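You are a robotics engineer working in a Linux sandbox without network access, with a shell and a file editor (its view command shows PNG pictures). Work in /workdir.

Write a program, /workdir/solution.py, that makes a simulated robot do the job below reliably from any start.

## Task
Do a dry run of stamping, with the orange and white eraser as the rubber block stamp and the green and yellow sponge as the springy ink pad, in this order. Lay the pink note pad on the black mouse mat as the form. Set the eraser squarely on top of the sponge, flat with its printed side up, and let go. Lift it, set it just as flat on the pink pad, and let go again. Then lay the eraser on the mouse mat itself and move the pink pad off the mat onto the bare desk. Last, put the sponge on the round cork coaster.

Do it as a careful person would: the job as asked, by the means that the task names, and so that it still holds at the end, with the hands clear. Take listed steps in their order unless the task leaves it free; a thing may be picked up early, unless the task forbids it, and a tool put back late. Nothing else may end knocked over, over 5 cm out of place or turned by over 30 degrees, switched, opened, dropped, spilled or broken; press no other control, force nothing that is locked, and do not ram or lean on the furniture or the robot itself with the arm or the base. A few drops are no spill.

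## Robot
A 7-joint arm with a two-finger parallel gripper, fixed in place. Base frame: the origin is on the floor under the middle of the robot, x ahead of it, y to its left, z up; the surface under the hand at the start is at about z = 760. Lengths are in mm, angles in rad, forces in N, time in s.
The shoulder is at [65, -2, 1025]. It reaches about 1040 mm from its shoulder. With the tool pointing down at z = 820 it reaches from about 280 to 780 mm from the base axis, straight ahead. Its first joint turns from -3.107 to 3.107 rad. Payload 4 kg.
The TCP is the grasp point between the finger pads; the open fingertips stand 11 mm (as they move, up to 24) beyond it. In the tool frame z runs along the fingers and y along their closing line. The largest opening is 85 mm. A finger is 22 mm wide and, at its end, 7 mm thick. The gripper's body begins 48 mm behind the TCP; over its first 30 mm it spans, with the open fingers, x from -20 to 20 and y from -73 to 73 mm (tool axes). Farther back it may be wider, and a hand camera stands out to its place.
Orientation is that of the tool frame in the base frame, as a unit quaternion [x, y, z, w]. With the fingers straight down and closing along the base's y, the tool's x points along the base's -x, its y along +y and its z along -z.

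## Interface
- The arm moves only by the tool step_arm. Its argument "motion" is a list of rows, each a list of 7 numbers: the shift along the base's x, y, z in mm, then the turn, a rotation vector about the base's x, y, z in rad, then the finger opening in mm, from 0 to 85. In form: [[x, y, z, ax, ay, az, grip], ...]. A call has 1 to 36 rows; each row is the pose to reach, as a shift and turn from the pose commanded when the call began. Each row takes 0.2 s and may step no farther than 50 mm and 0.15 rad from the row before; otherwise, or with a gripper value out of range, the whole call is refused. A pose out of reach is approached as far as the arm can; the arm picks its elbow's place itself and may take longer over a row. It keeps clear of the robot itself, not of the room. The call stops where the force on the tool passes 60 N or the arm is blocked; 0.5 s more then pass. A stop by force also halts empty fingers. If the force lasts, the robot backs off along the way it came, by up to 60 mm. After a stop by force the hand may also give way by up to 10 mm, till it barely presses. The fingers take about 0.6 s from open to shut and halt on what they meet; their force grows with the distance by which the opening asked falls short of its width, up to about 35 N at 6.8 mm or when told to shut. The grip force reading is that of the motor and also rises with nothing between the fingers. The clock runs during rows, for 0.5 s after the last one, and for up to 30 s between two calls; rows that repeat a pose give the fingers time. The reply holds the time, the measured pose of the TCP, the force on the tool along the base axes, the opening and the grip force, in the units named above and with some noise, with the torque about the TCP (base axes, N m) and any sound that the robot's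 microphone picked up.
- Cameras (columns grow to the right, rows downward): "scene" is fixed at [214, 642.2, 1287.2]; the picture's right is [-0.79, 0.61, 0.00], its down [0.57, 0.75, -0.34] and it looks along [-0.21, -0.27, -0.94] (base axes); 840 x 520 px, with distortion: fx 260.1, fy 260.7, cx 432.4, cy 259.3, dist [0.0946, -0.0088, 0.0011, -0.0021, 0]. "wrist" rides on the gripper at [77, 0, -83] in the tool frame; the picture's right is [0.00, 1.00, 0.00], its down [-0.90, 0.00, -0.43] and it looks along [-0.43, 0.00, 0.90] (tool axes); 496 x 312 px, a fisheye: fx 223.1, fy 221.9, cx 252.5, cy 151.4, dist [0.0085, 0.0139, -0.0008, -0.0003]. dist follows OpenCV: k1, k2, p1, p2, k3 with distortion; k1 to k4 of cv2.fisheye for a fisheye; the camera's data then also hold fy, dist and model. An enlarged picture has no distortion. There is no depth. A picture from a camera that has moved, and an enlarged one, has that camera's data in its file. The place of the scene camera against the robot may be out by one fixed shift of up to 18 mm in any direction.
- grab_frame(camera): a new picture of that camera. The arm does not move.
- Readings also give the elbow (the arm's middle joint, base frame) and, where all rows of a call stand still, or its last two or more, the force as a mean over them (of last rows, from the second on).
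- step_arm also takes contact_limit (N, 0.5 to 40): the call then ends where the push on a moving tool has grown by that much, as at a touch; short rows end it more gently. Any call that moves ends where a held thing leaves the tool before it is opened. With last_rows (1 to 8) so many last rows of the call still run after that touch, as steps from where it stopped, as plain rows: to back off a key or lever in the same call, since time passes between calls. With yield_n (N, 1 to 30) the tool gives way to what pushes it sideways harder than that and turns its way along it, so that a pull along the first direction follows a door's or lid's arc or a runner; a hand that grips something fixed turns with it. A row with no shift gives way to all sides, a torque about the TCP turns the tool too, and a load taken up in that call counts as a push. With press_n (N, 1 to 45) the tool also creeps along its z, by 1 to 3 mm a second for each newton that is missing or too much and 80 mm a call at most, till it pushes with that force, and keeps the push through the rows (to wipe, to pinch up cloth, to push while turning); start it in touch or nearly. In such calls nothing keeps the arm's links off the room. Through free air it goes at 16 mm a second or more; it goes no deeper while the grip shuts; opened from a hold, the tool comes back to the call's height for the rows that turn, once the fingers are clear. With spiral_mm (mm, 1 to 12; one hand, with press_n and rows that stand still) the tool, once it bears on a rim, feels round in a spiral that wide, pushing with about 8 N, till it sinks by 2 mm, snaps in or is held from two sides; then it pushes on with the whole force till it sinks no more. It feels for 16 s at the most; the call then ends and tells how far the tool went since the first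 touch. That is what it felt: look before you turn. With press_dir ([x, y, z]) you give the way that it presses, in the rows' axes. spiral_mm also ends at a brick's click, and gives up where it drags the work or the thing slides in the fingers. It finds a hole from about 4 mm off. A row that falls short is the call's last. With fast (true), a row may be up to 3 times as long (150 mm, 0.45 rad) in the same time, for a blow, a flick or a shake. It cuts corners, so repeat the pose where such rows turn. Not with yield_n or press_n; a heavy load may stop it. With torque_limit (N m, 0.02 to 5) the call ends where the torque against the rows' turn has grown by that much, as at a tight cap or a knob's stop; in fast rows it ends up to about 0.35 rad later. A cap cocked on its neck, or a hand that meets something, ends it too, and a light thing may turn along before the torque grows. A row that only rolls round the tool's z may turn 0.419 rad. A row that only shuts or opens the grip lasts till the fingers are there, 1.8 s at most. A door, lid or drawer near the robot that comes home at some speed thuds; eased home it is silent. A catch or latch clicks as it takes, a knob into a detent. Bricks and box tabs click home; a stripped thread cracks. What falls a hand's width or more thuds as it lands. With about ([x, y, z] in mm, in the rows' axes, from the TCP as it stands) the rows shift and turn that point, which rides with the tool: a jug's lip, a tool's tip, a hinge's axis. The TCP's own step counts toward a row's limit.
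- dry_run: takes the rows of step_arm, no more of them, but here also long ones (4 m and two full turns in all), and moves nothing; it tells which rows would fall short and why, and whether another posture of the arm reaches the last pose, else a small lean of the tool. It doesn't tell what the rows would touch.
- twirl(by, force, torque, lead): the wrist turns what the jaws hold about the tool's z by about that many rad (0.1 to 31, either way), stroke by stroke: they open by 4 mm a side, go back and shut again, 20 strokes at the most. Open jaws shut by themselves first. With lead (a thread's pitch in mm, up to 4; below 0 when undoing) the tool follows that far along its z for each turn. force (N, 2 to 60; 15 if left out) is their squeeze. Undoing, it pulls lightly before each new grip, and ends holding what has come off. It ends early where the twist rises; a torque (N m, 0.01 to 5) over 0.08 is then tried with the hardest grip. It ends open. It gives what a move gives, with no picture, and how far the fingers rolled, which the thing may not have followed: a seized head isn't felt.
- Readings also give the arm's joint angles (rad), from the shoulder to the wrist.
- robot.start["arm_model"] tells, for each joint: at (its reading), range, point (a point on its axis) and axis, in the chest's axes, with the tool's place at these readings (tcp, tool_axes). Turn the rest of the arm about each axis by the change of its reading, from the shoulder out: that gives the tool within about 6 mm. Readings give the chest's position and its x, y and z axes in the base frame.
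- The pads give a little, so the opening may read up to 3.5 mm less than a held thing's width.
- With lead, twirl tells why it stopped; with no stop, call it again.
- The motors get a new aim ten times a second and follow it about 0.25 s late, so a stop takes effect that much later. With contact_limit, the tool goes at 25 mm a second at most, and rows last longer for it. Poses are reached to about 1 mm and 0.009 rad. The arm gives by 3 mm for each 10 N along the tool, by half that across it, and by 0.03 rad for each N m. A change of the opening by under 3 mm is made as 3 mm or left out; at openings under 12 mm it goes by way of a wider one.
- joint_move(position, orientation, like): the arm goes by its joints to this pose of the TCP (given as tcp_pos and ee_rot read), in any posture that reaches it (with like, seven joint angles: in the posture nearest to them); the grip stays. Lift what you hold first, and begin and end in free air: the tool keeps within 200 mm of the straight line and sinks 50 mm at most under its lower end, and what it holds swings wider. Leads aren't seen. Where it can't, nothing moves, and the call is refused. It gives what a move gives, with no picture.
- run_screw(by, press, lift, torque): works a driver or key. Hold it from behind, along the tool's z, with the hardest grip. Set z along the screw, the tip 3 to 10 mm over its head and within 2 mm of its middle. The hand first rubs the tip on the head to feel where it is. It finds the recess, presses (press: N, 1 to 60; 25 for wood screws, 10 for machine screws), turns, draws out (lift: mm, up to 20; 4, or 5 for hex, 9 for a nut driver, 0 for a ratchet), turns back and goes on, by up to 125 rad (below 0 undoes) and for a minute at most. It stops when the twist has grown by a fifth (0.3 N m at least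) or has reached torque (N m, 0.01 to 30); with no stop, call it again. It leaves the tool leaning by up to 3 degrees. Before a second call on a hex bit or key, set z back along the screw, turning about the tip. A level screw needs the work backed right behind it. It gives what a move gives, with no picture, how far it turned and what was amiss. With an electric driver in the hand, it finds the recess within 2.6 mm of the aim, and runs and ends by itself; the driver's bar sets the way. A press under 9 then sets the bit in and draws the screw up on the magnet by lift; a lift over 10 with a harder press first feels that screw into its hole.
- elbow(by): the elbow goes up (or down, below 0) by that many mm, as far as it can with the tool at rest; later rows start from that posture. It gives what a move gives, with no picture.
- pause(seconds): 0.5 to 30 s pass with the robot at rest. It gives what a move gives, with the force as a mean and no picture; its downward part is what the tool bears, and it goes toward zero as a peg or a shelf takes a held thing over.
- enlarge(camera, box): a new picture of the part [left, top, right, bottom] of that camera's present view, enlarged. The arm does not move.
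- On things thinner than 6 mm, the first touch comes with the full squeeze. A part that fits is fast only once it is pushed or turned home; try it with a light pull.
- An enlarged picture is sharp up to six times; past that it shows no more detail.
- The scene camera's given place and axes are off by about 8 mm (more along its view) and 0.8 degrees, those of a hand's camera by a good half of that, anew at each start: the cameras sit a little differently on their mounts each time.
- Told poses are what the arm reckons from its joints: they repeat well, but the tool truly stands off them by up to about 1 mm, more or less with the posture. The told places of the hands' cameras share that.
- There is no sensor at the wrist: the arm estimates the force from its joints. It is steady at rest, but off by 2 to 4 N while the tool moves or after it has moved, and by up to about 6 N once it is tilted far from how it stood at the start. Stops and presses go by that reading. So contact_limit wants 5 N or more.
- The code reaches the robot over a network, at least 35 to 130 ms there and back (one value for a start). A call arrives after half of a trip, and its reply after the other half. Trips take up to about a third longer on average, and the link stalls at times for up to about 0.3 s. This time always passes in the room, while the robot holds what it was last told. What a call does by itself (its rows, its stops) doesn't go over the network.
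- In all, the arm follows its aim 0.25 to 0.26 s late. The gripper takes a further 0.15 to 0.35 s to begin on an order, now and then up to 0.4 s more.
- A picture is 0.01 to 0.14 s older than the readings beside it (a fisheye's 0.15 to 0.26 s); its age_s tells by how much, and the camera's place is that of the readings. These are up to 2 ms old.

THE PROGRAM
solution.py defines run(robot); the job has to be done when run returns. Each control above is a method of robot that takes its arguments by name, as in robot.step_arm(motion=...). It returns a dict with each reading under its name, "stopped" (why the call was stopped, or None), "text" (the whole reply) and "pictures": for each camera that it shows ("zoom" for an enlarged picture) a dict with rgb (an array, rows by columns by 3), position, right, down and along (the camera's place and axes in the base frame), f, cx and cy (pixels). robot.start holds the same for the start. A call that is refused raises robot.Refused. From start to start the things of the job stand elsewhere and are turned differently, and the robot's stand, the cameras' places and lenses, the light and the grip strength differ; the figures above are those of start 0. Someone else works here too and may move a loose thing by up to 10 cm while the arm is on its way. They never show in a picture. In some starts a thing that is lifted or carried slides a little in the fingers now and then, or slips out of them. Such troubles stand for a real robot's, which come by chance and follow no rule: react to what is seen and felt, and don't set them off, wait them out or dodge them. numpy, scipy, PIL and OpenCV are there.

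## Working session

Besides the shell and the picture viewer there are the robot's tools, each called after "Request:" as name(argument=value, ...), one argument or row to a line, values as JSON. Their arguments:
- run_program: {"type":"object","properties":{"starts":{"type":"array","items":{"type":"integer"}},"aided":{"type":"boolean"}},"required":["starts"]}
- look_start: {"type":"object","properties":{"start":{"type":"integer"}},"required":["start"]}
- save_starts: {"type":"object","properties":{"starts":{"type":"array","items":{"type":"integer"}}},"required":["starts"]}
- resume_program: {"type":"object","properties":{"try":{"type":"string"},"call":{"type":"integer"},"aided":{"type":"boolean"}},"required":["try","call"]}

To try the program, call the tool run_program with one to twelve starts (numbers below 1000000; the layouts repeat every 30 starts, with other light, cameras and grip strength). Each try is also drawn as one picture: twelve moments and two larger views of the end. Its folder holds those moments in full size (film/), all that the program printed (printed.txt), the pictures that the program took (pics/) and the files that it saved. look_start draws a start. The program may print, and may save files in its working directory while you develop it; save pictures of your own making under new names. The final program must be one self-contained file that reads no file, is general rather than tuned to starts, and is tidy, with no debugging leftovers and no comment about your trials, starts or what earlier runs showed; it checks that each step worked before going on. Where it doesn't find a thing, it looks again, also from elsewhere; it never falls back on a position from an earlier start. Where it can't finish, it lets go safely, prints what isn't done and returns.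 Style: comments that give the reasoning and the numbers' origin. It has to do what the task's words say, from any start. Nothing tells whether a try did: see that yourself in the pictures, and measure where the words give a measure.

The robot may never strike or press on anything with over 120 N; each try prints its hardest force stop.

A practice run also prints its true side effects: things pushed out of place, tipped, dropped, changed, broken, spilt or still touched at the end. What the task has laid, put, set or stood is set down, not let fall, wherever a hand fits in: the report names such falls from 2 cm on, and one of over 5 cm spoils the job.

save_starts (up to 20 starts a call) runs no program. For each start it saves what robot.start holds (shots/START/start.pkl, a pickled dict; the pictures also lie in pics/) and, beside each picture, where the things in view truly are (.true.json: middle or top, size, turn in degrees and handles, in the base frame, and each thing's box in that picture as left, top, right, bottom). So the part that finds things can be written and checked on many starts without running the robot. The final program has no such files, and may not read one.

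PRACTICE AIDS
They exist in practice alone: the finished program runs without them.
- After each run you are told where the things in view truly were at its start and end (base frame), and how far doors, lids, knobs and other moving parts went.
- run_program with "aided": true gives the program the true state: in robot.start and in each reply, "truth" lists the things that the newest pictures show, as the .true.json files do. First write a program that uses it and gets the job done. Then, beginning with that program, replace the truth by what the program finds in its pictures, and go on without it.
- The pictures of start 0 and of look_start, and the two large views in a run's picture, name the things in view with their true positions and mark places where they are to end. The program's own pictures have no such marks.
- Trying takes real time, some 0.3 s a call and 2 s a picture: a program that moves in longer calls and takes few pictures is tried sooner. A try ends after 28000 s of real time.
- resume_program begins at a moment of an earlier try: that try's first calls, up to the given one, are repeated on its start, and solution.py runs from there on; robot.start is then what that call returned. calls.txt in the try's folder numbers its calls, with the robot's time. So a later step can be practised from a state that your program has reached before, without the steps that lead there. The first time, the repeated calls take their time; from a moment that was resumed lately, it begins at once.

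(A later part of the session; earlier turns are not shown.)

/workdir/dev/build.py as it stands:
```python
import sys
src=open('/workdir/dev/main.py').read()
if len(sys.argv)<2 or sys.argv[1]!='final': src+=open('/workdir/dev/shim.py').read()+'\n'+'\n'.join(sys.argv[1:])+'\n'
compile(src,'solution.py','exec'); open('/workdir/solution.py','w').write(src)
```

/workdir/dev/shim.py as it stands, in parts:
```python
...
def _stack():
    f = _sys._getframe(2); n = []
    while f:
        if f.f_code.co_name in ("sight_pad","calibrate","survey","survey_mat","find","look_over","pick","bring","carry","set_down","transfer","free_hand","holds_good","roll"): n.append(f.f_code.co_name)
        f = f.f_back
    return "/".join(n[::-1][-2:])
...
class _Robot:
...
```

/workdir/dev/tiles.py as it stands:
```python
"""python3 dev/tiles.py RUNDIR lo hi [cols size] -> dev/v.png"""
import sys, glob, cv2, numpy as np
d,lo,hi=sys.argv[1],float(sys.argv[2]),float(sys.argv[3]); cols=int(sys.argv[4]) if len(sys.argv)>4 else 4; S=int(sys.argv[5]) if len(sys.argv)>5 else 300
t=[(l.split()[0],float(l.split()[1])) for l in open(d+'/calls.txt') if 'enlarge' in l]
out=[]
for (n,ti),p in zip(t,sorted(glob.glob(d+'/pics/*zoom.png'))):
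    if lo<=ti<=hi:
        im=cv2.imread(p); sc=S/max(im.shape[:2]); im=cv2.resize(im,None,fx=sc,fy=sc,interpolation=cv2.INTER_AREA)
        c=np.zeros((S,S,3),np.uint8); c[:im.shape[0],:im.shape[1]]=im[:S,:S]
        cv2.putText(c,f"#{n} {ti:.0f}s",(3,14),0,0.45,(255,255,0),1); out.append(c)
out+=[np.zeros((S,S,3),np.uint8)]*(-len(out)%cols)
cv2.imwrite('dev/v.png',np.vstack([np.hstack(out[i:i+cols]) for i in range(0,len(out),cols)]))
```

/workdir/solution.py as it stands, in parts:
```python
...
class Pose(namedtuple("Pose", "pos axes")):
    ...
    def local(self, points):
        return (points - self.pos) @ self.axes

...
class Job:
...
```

View /workdir/dev/v.png

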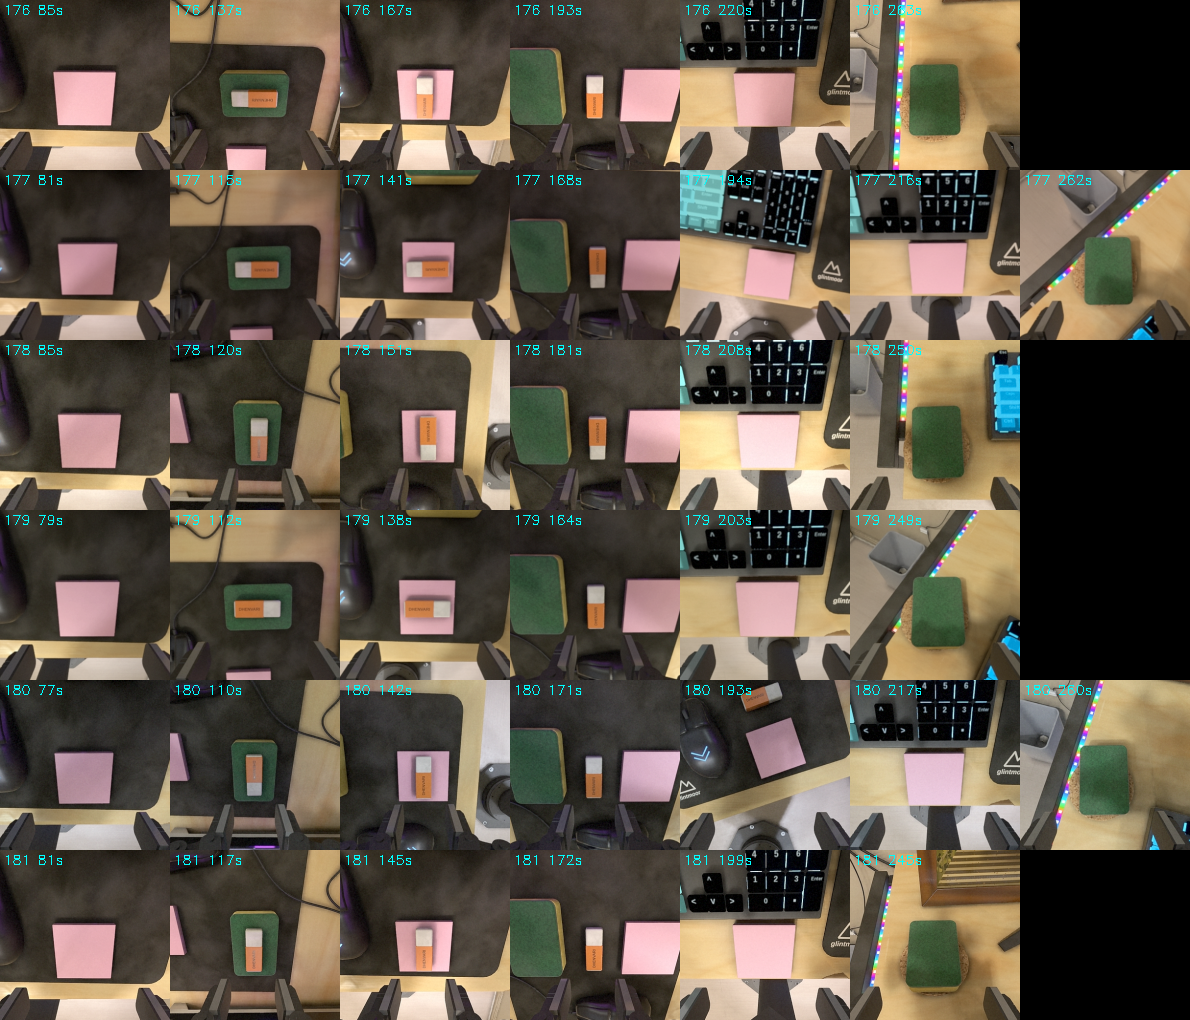

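View /workdir/dev/v2.png

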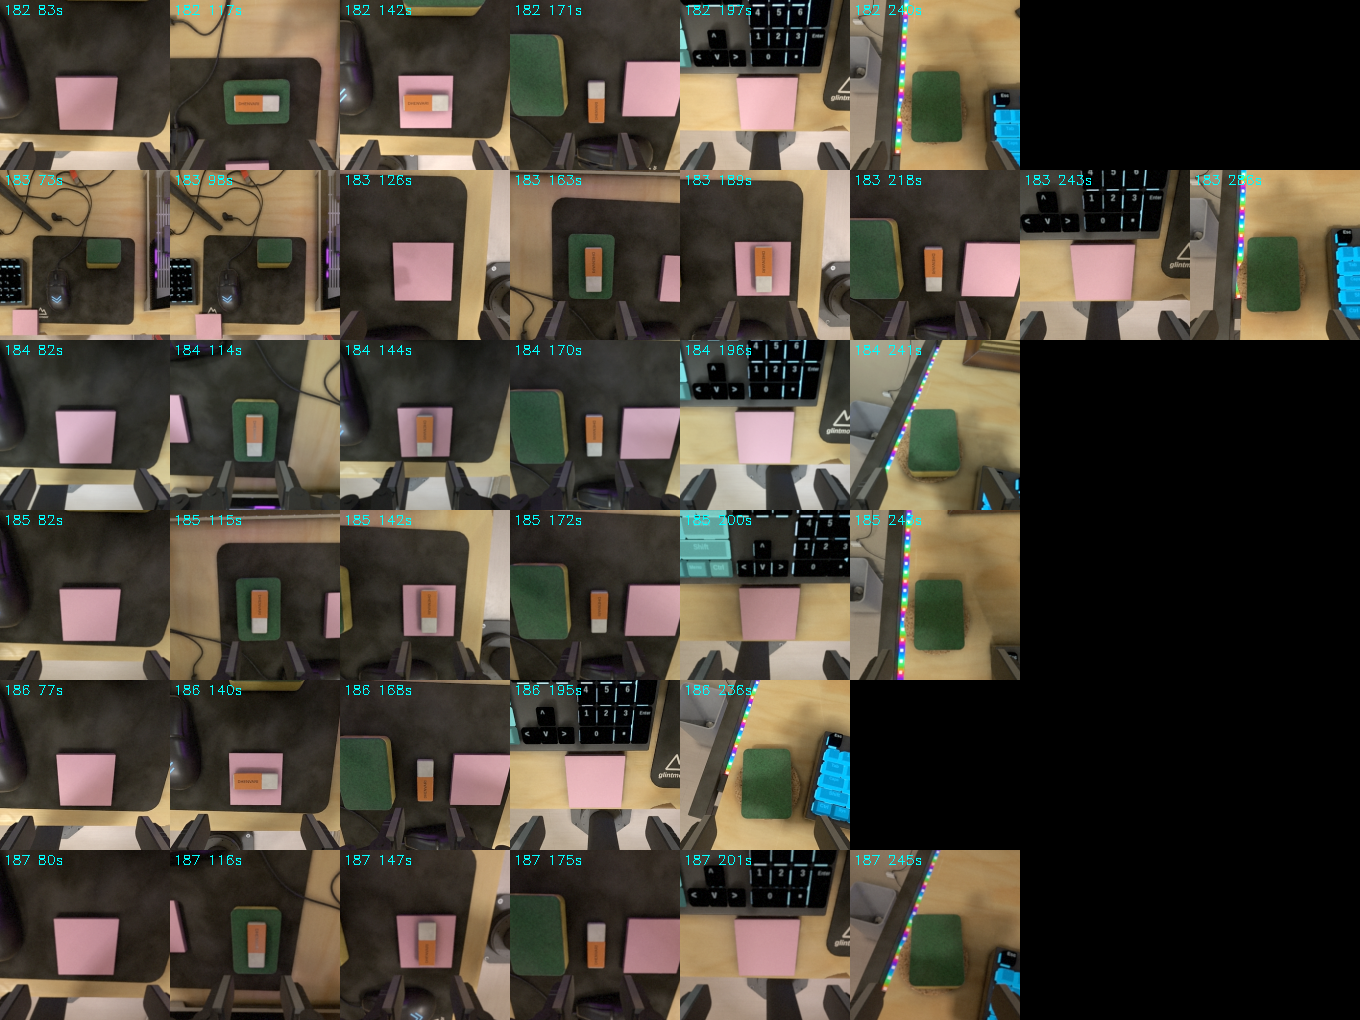

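```bash
cd /workdir && python3 dev/tiles.py runs/037_start186 100 120 5 260; for f in runs/*/out.txt; do awk -v f=$f '/plan \(/{p=$3} /left the tool/ && !/PRINT/{print f, p, $3, $4, $5}' $f; done | head -40; echo; grep -c "left the tool" runs/0{17,18,20,21,25,27,35,37}_*/printed.txt | grep -v ":0"
```

```text
runs/006_start1/out.txt  in row 2:
runs/006_start1/out.txt  row 2: the
runs/006_start22/out.txt  in row 4:
runs/006_start22/out.txt  row 4: the
runs/010_start17/out.txt note bring/carry rows=22 z=791.6
runs/011_start17/out.txt note bring/carry rows=29 z=792.0
runs/011_start17/out.txt note bring/carry rows=26 z=792.9
runs/011_start20/out.txt note transfer/pick rows=3 z=793.0
runs/011_start22/out.txt note transfer/pick rows=3 z=789.8
runs/012_start20/out.txt note bring/carry rows=24 z=793.4
runs/012_start5/out.txt eraser->note bring/carry rows=9 z=814.5
runs/014_start37/out.txt note bring/carry rows=18 z=792.4
runs/016_start54/out.txt note bring/carry rows=19 z=812.7
runs/016_start60/out.txt note transfer/pick rows=3 z=789.8
runs/016_start60/out.txt note bring/carry rows=18 z=792.4
runs/026_start142/out.txt note bring/carry rows=20 z=792.6

runs/017_start104/printed.txt:1
runs/017_start105/printed.txt:2
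runs/018_start112/printed.txt:1
runs/018_start116/printed.txt:2
runs/018_start121/printed.txt:1
runs/018_start123/printed.txt:1
runs/021_start127/printed.txt:1
runs/021_start132/printed.txt:2
runs/021_start138/printed.txt:1
runs/025_start147/printed.txt:1
runs/035_start165/printed.txt:2
runs/035_start170/printed.txt:2
runs/035_start174/printed.txt:1
runs/037_start177/printed.txt:1
runs/037_start180/printed.txt:1
runs/037_start183/printed.txt:2
```

View /workdir/dev/v.png

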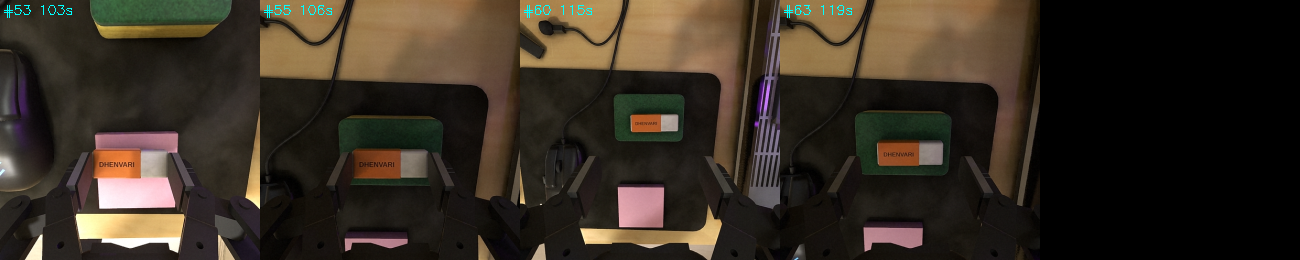

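```bash
cd /workdir && cat > dev/probe_drop.py <<'EOF'
import random as _random
_DROPPED = set(); _CUR = [None]
_transfer = Job.transfer
def _t(self, thing, support, attempt):
    _CUR[0] = (thing.name, support.name); return _transfer(self, thing, support, attempt)
Job.transfer = _t
_step = _Robot.step_arm
def _s(s, **k):
    j = _J[0]; m = k["motion"]
    if j.grip and _stack().endswith("carry") and len(m) > 6 and _CUR[0] not in _DROPPED and j.grip.thing.name in _WHICH and _random.random() < 0.7:
        _DROPPED.add(_CUR[0]); n = _random.randrange(0, len(m) - 3)
        m = [list(r) for r in m[:n + 4]]
        for r in m[n:]: r[6] = float(j.grip.width + 4)
        r = _step(s, motion=m); r = dict(r); r["stopped"] = f"INJECTED {_CUR[0]} at {np.round(j.desk.frame.local(np.array(r['tcp_pos'])))}"
        return r
    return _step(s, **k)
_Robot.step_arm = _s
EOF
python3 dev/build.py "_WHICH=('eraser','sponge')" "$(cat dev/probe_drop.py)"
```

```text
(no output)
```

Request:
run_program(
  starts=[164,165,166,167,168,169],
  aided=true,
)

```text
start 164: the program ran to its end; ended at 311 s after 160 calls; force stops 0; side effects: none; picture: runs/038_start164/film.png
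truly, at the start (base frame, mm): sticky notes middle [279.0, 350.0, 765.0], turned -45.0 degrees; mouse mat middle [540.0, 268.0, 761.0], turned -46.0 degrees; eraser middle [197.0, 392.0, 766.0], turned -32.0 degrees; sponge middle [629.0, 276.0, 779.0]; plywood desk top [530.0, 460.0, 760.0], turned -45.0 degrees; coaster middle [-11.0, 700.0, 763.0], turned -71.0 degrees; down key middle [291.0, 429.0, 785.0], slid to -0.0 (shut 0.0, open 4.0); right key middle [305.0, 415.0, 785.0], slid to -0.0 (shut 0.0, open 4.0); left key middle [278.0, 442.0, 785.0], slid to -0.0 (shut 0.0, open 4.0); up key middle [305.0, 442.0, 786.0], slid to -0.0 (shut 0.0, open 4.0); second ctrl key middle [259.0, 460.0, 785.0], slid to -0.0 (shut 0.0, open 4.0); number pad zero key middle [329.0, 392.0, 785.0], slid to -0.0 (shut 0.0, open 4.0); number pad one key middle [335.0, 412.0, 786.0], slid to -0.0 (shut 0.0, open 4.0); menu key middle [242.0, 477.0, 785.0], slid to -0.0 (shut 0.0, open 4.0); number pad two key middle [349.0, 399.0, 786.0], slid to -0.0 (shut 0.0, open 4.0); second shift key middle [262.0, 484.0, 786.0], slid to -0.0 (shut 0.0, open 4.0)
truly, at the end (base frame, mm): sticky notes middle [282.0, 348.0, 765.0], turned -45.0 degrees; mouse mat middle [540.0, 268.0, 761.0], turned -46.0 degrees; eraser middle [563.0, 240.0, 769.0], turned 136.0 degrees; sponge middle [-9.0, 699.0, 782.0]; plywood desk top [530.0, 460.0, 760.0], turned -45.0 degrees; coaster middle [-11.0, 700.0, 763.0], turned -71.0 degrees; right mouse button middle [494.0, 309.0, 789.0], slid to -0.0 (shut 0.0, open 1.0); scroll wheel middle [483.0, 319.0, 786.0], turned to -0.0 degrees (shut 0.0, open 360.0); computer mouse middle [462.0, 294.0, 783.0], turned -45.0 degrees; left mouse button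 middle [471.0, 329.0, 789.0], slid to -0.0 (shut 0.0, open 1.0); forward thumb button middle [446.0, 323.0, 784.0], slid to -0.0 (shut 0.0, open 1.0); number pad plus key middle [396.0, 393.0, 788.0], slid to -0.0 (shut 0.0, open 4.0); number pad enter key middle [369.0, 366.0, 786.0], slid to -0.0 (shut 0.0, open 4.0); number pad minus key middle [416.0, 413.0, 790.0], slid to -0.0 (shut 0.0, open 4.0); lock key middle [433.0, 430.0, 791.0], slid to -0.0 (shut 0.0, open 4.0); monitor power button middle [635.0, 447.0, 945.0], slid to -0.0 (shut 0.0, open 2.0)
truly, parts that move: down key slides from 0 (shut) to 4 (open) mm: -0 at the start, -0 to -0 on the way, -0 at the end; right key slides from 0 (shut) to 4 (open) mm: -0 at the start, -0 to -0 on the way, -0 at the end; left key slides from 0 (shut) to 4 (open) mm: -0 at the start, -0 to -0 on the way, -0 at the end; up key slides from 0 (shut) to 4 (open) mm: -0 at the start, -0 to -0 on the way, -0 at the end; second ctrl key slides from 0 (shut) to 4 (open) mm: -0 at the start, -0 to -0 on the way, -0 at the end; number pad zero key slides from 0 (shut) to 4 (open) mm: -0 at the start, -0 to -0 on the way, -0 at the end; number pad one key slides from 0 (shut) to 4 (open) mm: -0 at the start, -0 to -0 on the way, -0 at the end; menu key slides from 0 (shut) to 4 (open) mm: -0 at the start, -0 to -0 on the way, -0 at the end
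Mishap: INJECTED ('eraser', 'sponge') at [299. 180.  74.]
Mishap: INJECTED ('sponge', 'coaster') at [-190.  177.   76.]
Done.

start 165: the program ran to its end; ended at 482 s after 265 calls; force stops 0; side effects: none; picture: runs/038_start165/film.png
truly, at the start (base frame, mm): sticky notes middle [350.0, 350.0, 765.0], turned -45.0 degrees; mouse mat middle [611.0, 268.0, 761.0], turned -46.0 degrees; eraser middle [199.0, 491.0, 766.0], turned -117.0 degrees; sponge middle [700.0, 276.0, 779.0]; plywood desk top [601.0, 460.0, 760.0], turned -45.0 degrees; coaster middle [95.0, 711.0, 763.0], turned -45.0 degrees; number pad dot key middle [420.0, 372.0, 785.0], slid to -0.0 (shut 0.0, open 4.0); number pad zero key middle [400.0, 392.0, 785.0], slid to -0.0 (shut 0.0, open 4.0); number pad enter key middle [440.0, 366.0, 786.0], slid to -0.0 (shut 0.0, open 4.0); number pad three key middle [433.0, 386.0, 786.0], slid to -0.0 (shut 0.0, open 4.0); right key middle [376.0, 415.0, 785.0], slid to -0.0 (shut 0.0, open 4.0); number pad two key middle [420.0, 399.0, 786.0], slid to -0.0 (shut 0.0, open 4.0); number pad one key middle [406.0, 412.0, 786.0], slid to -0.0 (shut 0.0, open 4.0); down key middle [362.0, 429.0, 785.0], slid to -0.0 (shut 0.0, open 4.0); number pad six key middle [447.0, 399.0, 787.0], slid to -0.0 (shut 0.0, open 4.0); number pad five key middle [433.0, 413.0, 787.0], slid to -0.0 (shut 0.0, open 4.0)
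truly, at the end (base frame, mm): sticky notes middle [355.0, 349.0, 765.0], turned -45.0 degrees; mouse mat middle [611.0, 268.0, 761.0], turned -46.0 degrees; eraser middle [634.0, 238.0, 769.0], turned 135.0 degrees; sponge middle [94.0, 713.0, 782.0]; plywood desk top [601.0, 460.0, 760.0], turned -45.0 degrees; coaster middle [96.0, 711.0, 763.0], turned -45.0 degrees; ctrl key middle [143.0, 644.0, 785.0], slid to -0.0 (shut 0.0, open 4.0); shift key middle [163.0, 651.0, 786.0], slid to -0.0 (shut 0.0, open 4.0); sys key middle [160.0, 627.0, 785.0], slid to -0.0 (shut 0.0, open 4.0); caps key middle [173.0, 668.0, 787.0], slid to -0.0 (shut 0.0, open 4.0); tab key middle [185.0, 683.0, 788.0], slid to -0.0 (shut 0.0, open 4.0); z key middle [185.0, 629.0, 786.0], slid to -0.0 (shut 0.0, open 4.0); a key middle [192.0, 649.0, 787.0], slid to -0.0 (shut 0.0, open 4.0); alt key middle [177.0, 611.0, 785.0], slid to -0.0 (shut 0.0, open 4.0); tick key middle [195.0, 700.0, 790.0], slid to -0.0 (shut 0.0, open 4.0); q key middle [202.0, 666.0, 788.0], slid to -0.0 (shut 0.0, open 4.0)
truly, parts that move: number pad dot key slides from 0 (shut) to 4 (open) mm: -0 at the start, -0 to -0 on the way, -0 at the end; number pad zero key slides from 0 (shut) to 4 (open) mm: -0 at the start, -0 to -0 on the way, -0 at the end; number pad enter key slides from 0 (shut) to 4 (open) mm: -0 at the start, -0 to -0 on the way, -0 at the end; number pad three key slides from 0 (shut) to 4 (open) mm: -0 at the start, -0 to -0 on the way, -0 at the end; right key slides from 0 (shut) to 4 (open) mm: -0 at the start, -0 to -0 on the way, -0 at the end; number pad two key slides from 0 (shut) to 4 (open) mm: -0 at the start, -0 to -0 on the way, -0 at the end; number pad one key slides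 from 0 (shut) to 4 (open) mm: -0 at the start, -0 to -0 on the way, -0 at the end; down key slides from 0 (shut) to 4 (open) mm: -0 at the start, -0 to -0 on the way, -0 at the end
Mishap: INJECTED ('eraser', 'sponge') at [41. 48. 42.]
Mishap: the eraser is no longer where it was
Mishap: INJECTED ('eraser', 'note pad') at [279.  86.  54.]
Mishap: INJECTED ('eraser', 'mouse mat') at [282. 165.  42.]
Mishap: stopped in row 5: the held thing left the tool; the commanded pose is now the measured one
Mishap: INJECTED ('sponge', 'coaster') at [-438.  119.   49.]
Mishap: the sponge is not in the fingers
Mishap: the sponge is not in the fingers
Mishap: the sponge is no longer where it was
Mishap: the sponge is not in the fingers
Mishap: the sponge is not in the fingers
Mishap: the sponge is not in the fingers
Mishap: the sponge is not in the fingers
Stopped: gave up after 8 attempts
Not done: sponge onto coaster

start 166: the program ran to its end; ended at 386 s after 209 calls; force stops 0; side effects: none; picture: runs/038_start166/film.png
truly, at the start (base frame, mm): sticky notes middle [315.0, 385.0, 765.0], turned -45.0 degrees; mouse mat middle [575.0, 304.0, 761.0], turned -46.0 degrees; eraser middle [201.0, 474.0, 766.0], turned -21.0 degrees; sponge middle [665.0, 311.0, 779.0]; plywood desk top [565.0, 495.0, 760.0], turned -45.0 degrees; coaster middle [60.0, 746.0, 763.0], turned -45.0 degrees; space key middle [192.0, 596.0, 785.0], slid to -0.0 (shut 0.0, open 4.0); alt key middle [141.0, 646.0, 785.0], slid to -0.0 (shut 0.0, open 4.0); sys key middle [124.0, 663.0, 785.0], slid to -0.0 (shut 0.0, open 4.0); v key middle [190.0, 625.0, 786.0], slid to -0.0 (shut 0.0, open 4.0); c key middle [177.0, 638.0, 786.0], slid to -0.0 (shut 0.0, open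 4.0); b key middle [204.0, 611.0, 786.0], slid to -0.0 (shut 0.0, open 4.0); second alt key middle [243.0, 546.0, 785.0], slid to -0.0 (shut 0.0, open 4.0); ctrl key middle [107.0, 679.0, 785.0], slid to -0.0 (shut 0.0, open 4.0); x key middle [163.0, 651.0, 786.0], slid to -0.0 (shut 0.0, open 4.0); n key middle [217.0, 598.0, 786.0], slid to -0.0 (shut 0.0, open 4.0)
truly, at the end (base frame, mm): sticky notes middle [318.0, 385.0, 765.0], turned -45.0 degrees; mouse mat middle [576.0, 304.0, 761.0], turned -46.0 degrees; eraser middle [597.0, 268.0, 769.0], turned -45.0 degrees; sponge middle [59.0, 747.0, 782.0]; plywood desk top [565.0, 495.0, 760.0], turned -45.0 degrees; coaster middle [60.0, 746.0, 763.0], turned -45.0 degrees; right mouse button middle [529.0, 345.0, 789.0], slid to -0.0 (shut 0.0, open 1.0); computer mouse middle [498.0, 329.0, 783.0], turned -45.0 degrees; scroll wheel middle [518.0, 354.0, 786.0], turned to -0.0 degrees (shut 0.0, open 360.0); left mouse button middle [507.0, 364.0, 789.0], slid to -0.0 (shut 0.0, open 1.0); back thumb button middle [471.0, 346.0, 784.0], slid to -0.0 (shut 0.0, open 1.0); forward thumb button middle [481.0, 358.0, 784.0], slid to -0.0 (shut 0.0, open 1.0); number pad enter key middle [405.0, 401.0, 786.0], slid to -0.0 (shut 0.0, open 4.0); number pad plus key middle [431.0, 428.0, 788.0], slid to -0.0 (shut 0.0, open 4.0); number pad minus key middle [451.0, 449.0, 790.0], slid to -0.0 (shut 0.0, open 4.0); lock key middle [468.0, 466.0, 791.0], slid to -0.0 (shut 0.0, open 4.0)
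truly, parts that move: space key slides from 0 (shut) to 4 (open) mm: -0 at the start, -0 to -0 on the way, -0 at the end; alt key slides from 0 (shut) to 4 (open) mm: -0 at the start, -0 to -0 on the way, -0 at the end; sys key slides from 0 (shut) to 4 (open) mm: -0 at the start, -0 to -0 on the way, -0 at the end; v key slides from 0 (shut) to 4 (open) mm: -0 at the start, -0 to -0 on the way, -0 at the end; c key slides from 0 (shut) to 4 (open) mm: -0 at the start, -0 to -0 on the way, -0 at the end; b key slides from 0 (shut) to 4 (open) mm: -0 at the start, -0 to -0 on the way, -0 at the end; second alt key slides from 0 (shut) to 4 (open) mm: -0 at the start, -0 to -0 on the way, -0 at the end; ctrl key slides from 0 (shut) to 4 (open) mm: -0 at the start, -0 to -0 on the way, -0 at the end
Mishap: INJECTED ('eraser', 'sponge') at [209.  43.  53.]
Mishap: INJECTED ('eraser', 'note pad') at [280.  85.  54.]
Mishap: INJECTED ('eraser', 'mouse mat') at [283. 164.  42.]
Mishap: the eraser does not sit in the fingers as it should
Mishap: INJECTED ('sponge', 'coaster') at [206. 261.  50.]
Done.

start 167: the program ran to its end; ended at 324 s after 176 calls; force stops 0; side effects: none; picture: runs/038_start167/film.png
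truly, at the start (base frame, mm): sticky notes middle [350.0, 350.0, 765.0], turned -45.0 degrees; mouse mat middle [611.0, 268.0, 761.0], turned -46.0 degrees; eraser middle [182.0, 502.0, 766.0], turned 79.0 degrees; sponge middle [700.0, 276.0, 779.0]; plywood desk top [601.0, 460.0, 760.0], turned -45.0 degrees; coaster middle [163.0, 784.0, 763.0], turned -45.0 degrees; second alt key middle [279.0, 511.0, 785.0], slid to -0.0 (shut 0.0, open 4.0); fn key middle [296.0, 494.0, 785.0], slid to -0.0 (shut 0.0, open 4.0); menu key middle [313.0, 477.0, 785.0], slid to -0.0 (shut 0.0, open 4.0); second ctrl key middle [330.0, 461.0, 785.0], slid to -0.0 (shut 0.0, open 4.0); dot key middle [294.0, 523.0, 786.0], slid to -0.0 (shut 0.0, open 4.0); space key middle [228.0, 561.0, 785.0], slid to -0.0 (shut 0.0, open 4.0); slash key middle [307.0, 509.0, 786.0], slid to -0.0 (shut 0.0, open 4.0); comma key middle [280.0, 536.0, 786.0], slid to -0.0 (shut 0.0, open 4.0); m key middle [266.0, 549.0, 786.0], slid to -0.0 (shut 0.0, open 4.0); left key middle [348.0, 442.0, 785.0], slid to -0.0 (shut 0.0, open 4.0)
truly, at the end (base frame, mm): sticky notes middle [355.0, 349.0, 765.0], turned -45.0 degrees; mouse mat middle [611.0, 268.0, 761.0], turned -46.0 degrees; eraser middle [638.0, 234.0, 769.0], turned 135.0 degrees; sponge middle [166.0, 786.0, 782.0]; plywood desk top [601.0, 460.0, 760.0], turned -45.0 degrees; coaster middle [163.0, 784.0, 763.0], turned -45.0 degrees; right mouse button middle [565.0, 309.0, 789.0], slid to -0.0 (shut 0.0, open 1.0); scroll wheel middle [553.0, 319.0, 786.0], turned to -0.0 degrees (shut 0.0, open 360.0); computer mouse middle [533.0, 294.0, 783.0], turned -45.0 degrees; left mouse button middle [542.0, 329.0, 789.0],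 slid to -0.0 (shut 0.0, open 1.0); forward thumb button middle [517.0, 323.0, 784.0], slid to -0.0 (shut 0.0, open 1.0); number pad plus key middle [467.0, 393.0, 788.0], slid to -0.0 (shut 0.0, open 4.0); number pad enter key middle [440.0, 366.0, 786.0], slid to -0.0 (shut 0.0, open 4.0); number pad minus key middle [487.0, 413.0, 790.0], slid to -0.0 (shut 0.0, open 4.0); lock key middle [504.0, 430.0, 791.0], slid to -0.0 (shut 0.0, open 4.0); computer glass door middle [834.0, 225.0, 996.0], turned to 0.0 degrees (shut 0.0, open 48.0)
truly, parts that move: second alt key slides from 0 (shut) to 4 (open) mm: -0 at the start, -0 to -0 on the way, -0 at the end; fn key slides from 0 (shut) to 4 (open) mm: -0 at the start, -0 to -0 on the way, -0 at the end; menu key slides from 0 (shut) to 4 (open) mm: -0 at the start, -0 to -0 on the way, -0 at the end; second ctrl key slides from 0 (shut) to 4 (open) mm: -0 at the start, -0 to -0 on the way, -0 at the end; dot key slides from 0 (shut) to 4 (open) mm: -0 at the start, -0 to -0 on the way, -0 at the end; space key slides from 0 (shut) to 4 (open) mm: -0 at the start, -0 to -0 on the way, -0 at the end; slash key slides from 0 (shut) to 4 (open) mm: -0 at the start, -0 to -0 on the way, -0 at the end; comma key slides from 0 (shut) to 4 (open) mm: -0 at the start, -0 to -0 on the way, -0 at the end
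Mishap: INJECTED ('eraser', 'sponge') at [57. 47. 44.]
Mishap: INJECTED ('eraser', 'note pad') at [287. 104.  54.]
Mishap: INJECTED ('sponge', 'coaster') at [-227.  177.   75.]
Done.

start 168: the program ran to its end; ended at 321 s after 167 calls; force stops 0; side effects: none; picture: runs/038_start168/film.png
truly, at the start (base frame, mm): sticky notes middle [348.0, 398.0, 765.0], turned 46.0 degrees; mouse mat middle [646.0, 304.0, 761.0], turned -46.0 degrees; eraser middle [264.0, 511.0, 766.0], turned -11.0 degrees; sponge middle [735.0, 311.0, 779.0]; plywood desk top [636.0, 495.0, 760.0], turned -45.0 degrees; coaster middle [104.0, 744.0, 763.0], turned -38.0 degrees; number pad dot key middle [455.0, 408.0, 785.0], slid to -0.0 (shut 0.0, open 4.0); number pad enter key middle [475.0, 401.0, 786.0], slid to -0.0 (shut 0.0, open 4.0); number pad zero key middle [435.0, 428.0, 785.0], slid to -0.0 (shut 0.0, open 4.0); computer mouse middle [568.0, 329.0, 783.0], turned -45.0 degrees; number pad three key middle [468.0, 421.0, 786.0], slid to -0.0 (shut 0.0, open 4.0); number pad two key middle [455.0, 435.0, 786.0], slid to -0.0 (shut 0.0, open 4.0); right key middle [411.0, 451.0, 785.0], slid to -0.0 (shut 0.0, open 4.0); number pad one key middle [441.0, 448.0, 786.0], slid to -0.0 (shut 0.0, open 4.0); number pad six key middle [482.0, 435.0, 787.0], slid to -0.0 (shut 0.0, open 4.0); number pad plus key middle [502.0, 428.0, 788.0], slid to -0.0 (shut 0.0, open 4.0)
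truly, at the end (base frame, mm): sticky notes middle [391.0, 384.0, 765.0], turned 45.0 degrees; mouse mat middle [646.0, 304.0, 761.0], turned -46.0 degrees; eraser middle [671.0, 273.0, 769.0], turned -45.0 degrees; sponge middle [111.0, 745.0, 782.0]; plywood desk top [636.0, 495.0, 760.0], turned -45.0 degrees; coaster middle [104.0, 744.0, 763.0], turned -38.0 degrees; right mouse button middle [600.0, 345.0, 789.0], slid to -0.0 (shut 0.0, open 1.0); scroll wheel middle [589.0, 355.0, 786.0], turned to -0.0 degrees (shut 0.0, open 360.0); computer mouse middle [568.0, 329.0, 783.0], turned -45.0 degrees; left mouse button middle [577.0, 364.0, 789.0], slid to -0.0 (shut 0.0, open 1.0); forward thumb button middle [552.0, 359.0, 784.0], slid to -0.0 (shut 0.0, open 1.0); number pad plus key middle [502.0, 428.0, 788.0], slid to -0.0 (shut 0.0, open 4.0); number pad enter key middle [475.0, 401.0, 786.0], slid to -0.0 (shut 0.0, open 4.0); number pad minus key middle [522.0, 449.0, 790.0], slid to -0.0 (shut 0.0, open 4.0); lock key middle [539.0, 466.0, 791.0], slid to -0.0 (shut 0.0, open 4.0); monitor power button middle [741.0, 482.0, 945.0], slid to -0.0 (shut 0.0, open 2.0)
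truly, parts that move: number pad dot key slides from 0 (shut) to 4 (open) mm: -0 at the start, -0 to -0 on the way, -0 at the end; number pad enter key slides from 0 (shut) to 4 (open) mm: -0 at the start, -0 to -0 on the way, -0 at the end; number pad zero key slides from 0 (shut) to 4 (open) mm: -0 at the start, -0 to -0 on the way, -0 at the end; number pad three key slides from 0 (shut) to 4 (open) mm: -0 at the start, -0 to -0 on the way, -0 at the end; number pad two key slides from 0 (shut) to 4 (open) mm: -0 at the start, -0 to -0 on the way, -0 at the end; right key slides from 0 (shut) to 4 (open) mm: -0 at the start, -0 to -0 on the way, -0 at the end; number pad one key slides from 0 (shut) to 4 (open) mm: -0 at the start, -0 to -0 on the way, -0 at the end; number pad six key slides from 0 (shut) to 4 (open) mm: -0 at the start, -0 to -0 on the way, -0 at the end
Mishap: INJECTED ('eraser', 'sponge') at [-60.  45.  36.]
Mishap: the eraser is no longer where it was
Mishap: INJECTED ('sponge', 'coaster') at [-295.  159.   76.]
Done.

start 169: the program ran to its end; ended at 335 s after 178 calls; force stops 0; side effects: none; picture: runs/038_start169/film.png
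truly, at the start (base frame, mm): sticky notes middle [350.0, 350.0, 765.0], turned -45.0 degrees; mouse mat middle [611.0, 268.0, 761.0], turned -46.0 degrees; eraser middle [257.0, 460.0, 766.0], turned -58.0 degrees; sponge middle [700.0, 276.0, 779.0]; plywood desk top [601.0, 460.0, 760.0], turned -45.0 degrees; coaster middle [35.0, 691.0, 763.0], turned -134.0 degrees; down key middle [362.0, 429.0, 785.0], slid to -0.0 (shut 0.0, open 4.0); right key middle [376.0, 415.0, 785.0], slid to -0.0 (shut 0.0, open 4.0); left key middle [349.0, 442.0, 785.0], slid to -0.0 (shut 0.0, open 4.0); number pad zero key middle [400.0, 392.0, 785.0], slid to -0.0 (shut 0.0, open 4.0); second ctrl key middle [330.0, 460.0, 785.0], slid to -0.0 (shut 0.0, open 4.0); up key middle [375.0, 442.0, 786.0], slid to -0.0 (shut 0.0, open 4.0); number pad one key middle [406.0, 412.0, 786.0], slid to -0.0 (shut 0.0, open 4.0); number pad dot key middle [420.0, 372.0, 785.0], slid to -0.0 (shut 0.0, open 4.0); menu key middle [313.0, 477.0, 785.0], slid to -0.0 (shut 0.0, open 4.0); number pad two key middle [420.0, 399.0, 786.0], slid to -0.0 (shut 0.0, open 4.0)
truly, at the end (base frame, mm): sticky notes middle [354.0, 349.0, 765.0], turned -45.0 degrees; mouse mat middle [611.0, 268.0, 761.0], turned -46.0 degrees; eraser middle [635.0, 233.0, 769.0], turned -45.0 degrees; sponge middle [61.0, 706.0, 782.0]; plywood desk top [601.0, 460.0, 760.0], turned -45.0 degrees; coaster middle [32.0, 691.0, 763.0], turned -133.0 degrees; right mouse button middle [565.0, 309.0, 789.0], slid to -0.0 (shut 0.0, open 1.0); scroll wheel middle [554.0, 319.0, 786.0], turned to -0.0 degrees (shut 0.0, open 360.0); computer mouse middle [533.0, 294.0, 783.0], turned -45.0 degrees; left mouse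 button middle [542.0, 329.0, 789.0], slid to -0.0 (shut 0.0, open 1.0); back thumb button middle [506.0, 311.0, 784.0], slid to -0.0 (shut 0.0, open 1.0); forward thumb button middle [517.0, 323.0, 784.0], slid to -0.0 (shut 0.0, open 1.0); number pad enter key middle [440.0, 366.0, 786.0], slid to -0.0 (shut 0.0, open 4.0); number pad plus key middle [467.0, 393.0, 788.0], slid to -0.0 (shut 0.0, open 4.0); number pad minus key middle [487.0, 413.0, 790.0], slid to -0.0 (shut 0.0, open 4.0); lock key middle [504.0, 430.0, 791.0], slid to -0.0 (shut 0.0, open 4.0)
truly, parts that move: down key slides from 0 (shut) to 4 (open) mm: -0 at the start, -0 to -0 on the way, -0 at the end; right key slides from 0 (shut) to 4 (open) mm: -0 at the start, -0 to -0 on the way, -0 at the end; left key slides from 0 (shut) to 4 (open) mm: -0 at the start, -0 to -0 on the way, -0 at the end; number pad zero key slides from 0 (shut) to 4 (open) mm: -0 at the start, -0 to -0 on the way, -0 at the end; second ctrl key slides from 0 (shut) to 4 (open) mm: -0 at the start, -0 to -0 on the way, -0 at the end; up key slides from 0 (shut) to 4 (open) mm: -0 at the start, -0 to -0 on the way, -0 at the end; number pad one key slides from 0 (shut) to 4 (open) mm: -0 at the start, -0 to -0 on the way, -0 at the end; number pad dot key slides from 0 (shut) to 4 (open) mm: -0 at the start, -0 to -0 on the way, -0 at the end
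Mishap: INJECTED ('eraser', 'sponge') at [295. 236.  76.]
Mishap: INJECTED ('eraser', 'note pad') at [277.  85.  54.]
Mishap: INJECTED ('sponge', 'coaster') at [-450.   80.   49.]
Done.
```

```bash
cd /workdir; awk '/INJECTED \(.sponge/{f=1} f' runs/038_start169/out.txt | cut -c1-200 | sed 's/ F=.*q=[^]]*]//' | head -70; echo ======; awk '/INJECTED \(.sponge/{f=1} f' runs/038_start165/out.txt | cut -c1-200 | sed 's/ F=.*q=[^]]*]//' | head -60
```

```text
PRINT Mishap: INJECTED ('sponge', 'coaster') at [-450.   80.   49.]
  [151] t=291 free_hand rows=1 z=809.8 w=82.3 f=0.1 
  [152] t=293 free_hand rows=7 z=875.5 w=82.3 f=0.1 
  [153] t=295 find/look_over rows=10 z=882.8 w=82.3 f=0.0 
  [154] PIC 45 find/look_over
      sees (0.3s) sponge [-450.   84.   20.] yaw=-92 err=[-18.   -9.   14.8] tilt=None
      coaster True [-460.   68.    0.] yaw=0 err=[ 8.2 -0.1  0.9] tilt=0
  [155] t=297 find/look_over rows=4 z=902.5 w=82.3 f=0.0 
  [156] PIC 46 find/look_over
      sees (0.3s) sponge [-450.   84.   20.] yaw=-92 err=[-18.   -9.   14.8] tilt=None
    plan (0.3s) sponge->coaster width=66.0 lean=0.61 toolyaw=90 place=[-460.   68.    6.] yaw=-90 stretch=582
  [157] t=300 transfer/pick rows=10 z=871.5 w=82.3 f=0.1 
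  [158] t=304 transfer/pick rows=13 z=855.4 w=82.3 f=0.1 
  [159] PIC 47 transfer/pick
      sees (0.3s) sponge [-450.   84.   20.] yaw=-92 err=[-18.   -9.   14.8] tilt=None
  [160] t=306 transfer/pick rows=4 z=855.9 w=82.3 f=0.0 
  [161] t=310 transfer/pick rows=19 z=810.2 w=82.3 f=0.1 
  [162] t=311 transfer/pick rows=1 z=812.7 w=46.0 f=4.0 
  [163] t=313 transfer/pick rows=5 z=824.0 w=45.6 f=2.7 
  [164] PIC 48 transfer/bring
      sees (0.2s) 
      coaster True [-460.   68.    0.] yaw=0 err=[ 7.2 -0.1  0.9] tilt=0
    plan (0.2s) sponge->coaster width=66.0 lean=0.61 toolyaw=90 place=[-460.   68.    6.] yaw=-90 stretch=582
  [165] t=315 bring/carry rows=5 z=812.3 w=46.0 f=3.6 
  [166] PIC 49 transfer/bring
      sees (0.2s) 
    plan (0.2s) sponge->coaster width=66.0 lean=0.61 toolyaw=90 place=[-460.   68.    6.] yaw=-90 stretch=582
  [167] t=317 bring/carry rows=4 z=810.4 w=46.0 f=3.4 
  [168] t=320 transfer/set_down rows=10 z=806.0 w=46.4 f=4.2 stopped in row 8: the force on the tool changed by as much as was asked; the comma
  [169] t=321 transfer/set_down rows=4 z=808.1 w=46.4 f=4.1 
  [170] t=323 transfer/set_down rows=1 z=808.3 w=82.3 f=0.0 
  [171] t=325 transfer/set_down rows=7 z=877.9 w=82.3 f=0.0 
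  [172] PIC 50 transfer
      sees (0.2s) sponge [-460.   68.    6.] yaw=-90 err=[-18.8 -15.1   0.9] tilt=None
      coaster True [-460.   68.    0.] yaw=0 err=[10.2 -0.1  0.9] tilt=0
  [173] t=328 holds_good/look_over rows=10 z=888.4 w=82.3 f=0.0 
  [174] PIC 51 holds_good/look_over
      sees (0.3s) sponge [-460.   68.    6.] yaw=-90 err=[-18.8 -15.1   0.9] tilt=None
      coaster True [-460.   68.    0.] yaw=0 err=[10.2 -0.1  0.9] tilt=0
  [175] t=332 holds_good/look_over rows=15 z=883.2 w=82.3 f=0.0 
  [176] PIC 52 holds_good/look_over
      sees (0.2s) note pad [ 5. 47.  0.] yaw=90 err=[ 2.2 -1.7  0.9] tilt=0
  [177] t=335 holds_good/look_over rows=11 z=885.9 w=82.3 f=0.1 
  [178] PIC 53 holds_good/look_over
      sees (0.3s) eraser [284. 161.   3.] yaw=-1 err=[-0.6 -2.2  0.9] tilt=0
PRINT Done.
======
PRINT Mishap: INJECTED ('sponge', 'coaster') at [-438.  119.   49.]
  [184] t=349 free_hand rows=1 z=810.0 w=82.1 f=0.1 
  [185] t=351 free_hand rows=7 z=875.2 w=82.1 f=0.0 
  [186] t=353 find/look_over rows=7 z=883.1 w=82.1 f=0.0 
  [187] PIC 53 find/look_over
      sees (0.3s) sponge [-439.  122.   20.] yaw=-75 err=[ 3.4  2.3 14.8] tilt=None
      coaster True [-438.  122.    0.] yaw=0 err=[-0.2  3.9  0.9] tilt=0
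  [188] t=355 find/look_over rows=4 z=902.4 w=82.1 f=0.1 
  [189] PIC 54 find/look_over
      sees (0.3s) sponge [-439.  122.   20.] yaw=-75 err=[ 3.4  2.3 14.8] tilt=None
    plan (0.2s) sponge->coaster width=66.0 lean=0.61 toolyaw=105 place=[-438.  122.    6.] yaw=-75 stretch=561
  [190] t=358 transfer/pick rows=7 z=870.6 w=82.1 f=0.1 
  [191] t=361 transfer/pick rows=13 z=856.2 w=82.1 f=0.0 
  [192] PIC 55 transfer/pick
      sees (0.3s) sponge [-439.  122.   20.] yaw=-75 err=[ 3.4  2.3 14.8] tilt=None
  [193] t=363 transfer/pick rows=4 z=855.4 w=82.1 f=0.0 
  [194] t=368 transfer/pick rows=19 z=809.9 w=82.1 f=0.1 
  [195] t=369 transfer/pick rows=1 z=811.8 w=45.4 f=2.8 
  [196] t=370 transfer/pick rows=5 z=823.7 w=44.6 f=1.6 
PRINT Mishap: the sponge is not in the fingers
  [197] t=372 free_hand rows=1 z=823.7 w=82.8 f=0.1 
  [198] t=374 free_hand rows=7 z=890.1 w=82.8 f=0.0 
  [199] t=376 find/look_over rows=7 z=882.7 w=82.8 f=0.1 
  [200] PIC 56 find/look_over
      sees (0.2s) sponge [-438.  122.   34.] yaw=-75 err=[ 0.9  2.1 28.7] tilt=None
      coaster True [-438.  122.    0.] yaw=0 err=[-1.2  3.9  0.9] tilt=0
  [201] t=377 find/look_over rows=4 z=916.9 w=82.8 f=0.0 
  [202] PIC 57 find/look_over
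      sees (0.4s) sponge [-438.  122.   34.] yaw=-75 err=[ 0.9  2.1 28.7] tilt=None
    plan (0.3s) sponge->coaster width=66.0 lean=0.61 toolyaw=105 place=[-438.  122.    6.] yaw=-75 stretch=561
  [203] t=380 transfer/pick rows=7 z=870.5 w=82.8 f=0.0 
  [204] t=383 transfer/pick rows=10 z=869.4 w=82.8 f=0.2 
  [205] PIC 58 transfer/pick
      sees (0.2s) sponge [-438.  122.   34.] yaw=-75 err=[ 0.9  2.1 28.7] tilt=None
  [206] t=385 transfer/pick rows=4 z=869.8 w=82.8 f=0.0 
  [207] t=389 transfer/pick rows=19 z=823.5 w=82.8 f=0.0 
  [208] t=390 transfer/pick rows=1 z=823.5 w=43.6 f=0.0 
PRINT Mishap: the sponge is not in the fingers
  [209] t=392 free_hand rows=1 z=823.5 w=82.8 f=0.0 
  [210] t=394 free_hand rows=7 z=889.1 w=82.8 f=0.1 
  [211] t=396 find/look_over rows=7 z=883.3 w=82.8 f=0.0 
  [212] PIC 59 find/look_over
      sees (0.2s) sponge [-438.  122.   34.] yaw=-75 err=[ 0.6  2.  28.5] tilt=None
      coaster True [-438.  122.    0.] yaw=0 err=[-1.2  3.9  0.9] tilt=0
  [213] t=397 find/look_over rows=4 z=916.6 w=82.8 f=0.1 
  [214] PIC 60 find/look_over
      sees (0.2s) sponge [-438.  122.   34.] yaw=-75 err=[ 0.6  2.  28.5] tilt=None
    plan (0.2s) sponge->coaster width=66.0 lean=0.61 toolyaw=105 place=[-438.  122.    6.] yaw=-75 stretch=561
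  [215] t=400 transfer/pick rows=7 z=870.5 w=82.8 f=0.1 
  [216] t=403 transfer/pick rows=10 z=869.4 w=82.8 f=0.1 
  [217] PIC 61 transfer/pick
      sees (0.2s) 
PRINT Mishap: the sponge is no longer where it was
  [218] t=405 find/look_over rows=7 z=882.8 w=82.8 f=0.0 
  [219] PIC 62 find/look_over
      sees (0.2s) sponge [-438.  122.   34.] yaw=-75 err=[ 0.6  2.  28.5] tilt=None
      coaster True [-438.  122.    0.] yaw=0 err=[-1.2  3.9  0.9] tilt=0
  [220] t=407 find/look_over rows=4 z=916.6 w=82.8 f=0.1 
  [221] PIC 63 find/look_over
      sees (0.2s) sponge [-438.  122.   34.] yaw=-75 err=[ 0.6  2.  28.5] tilt=None
```

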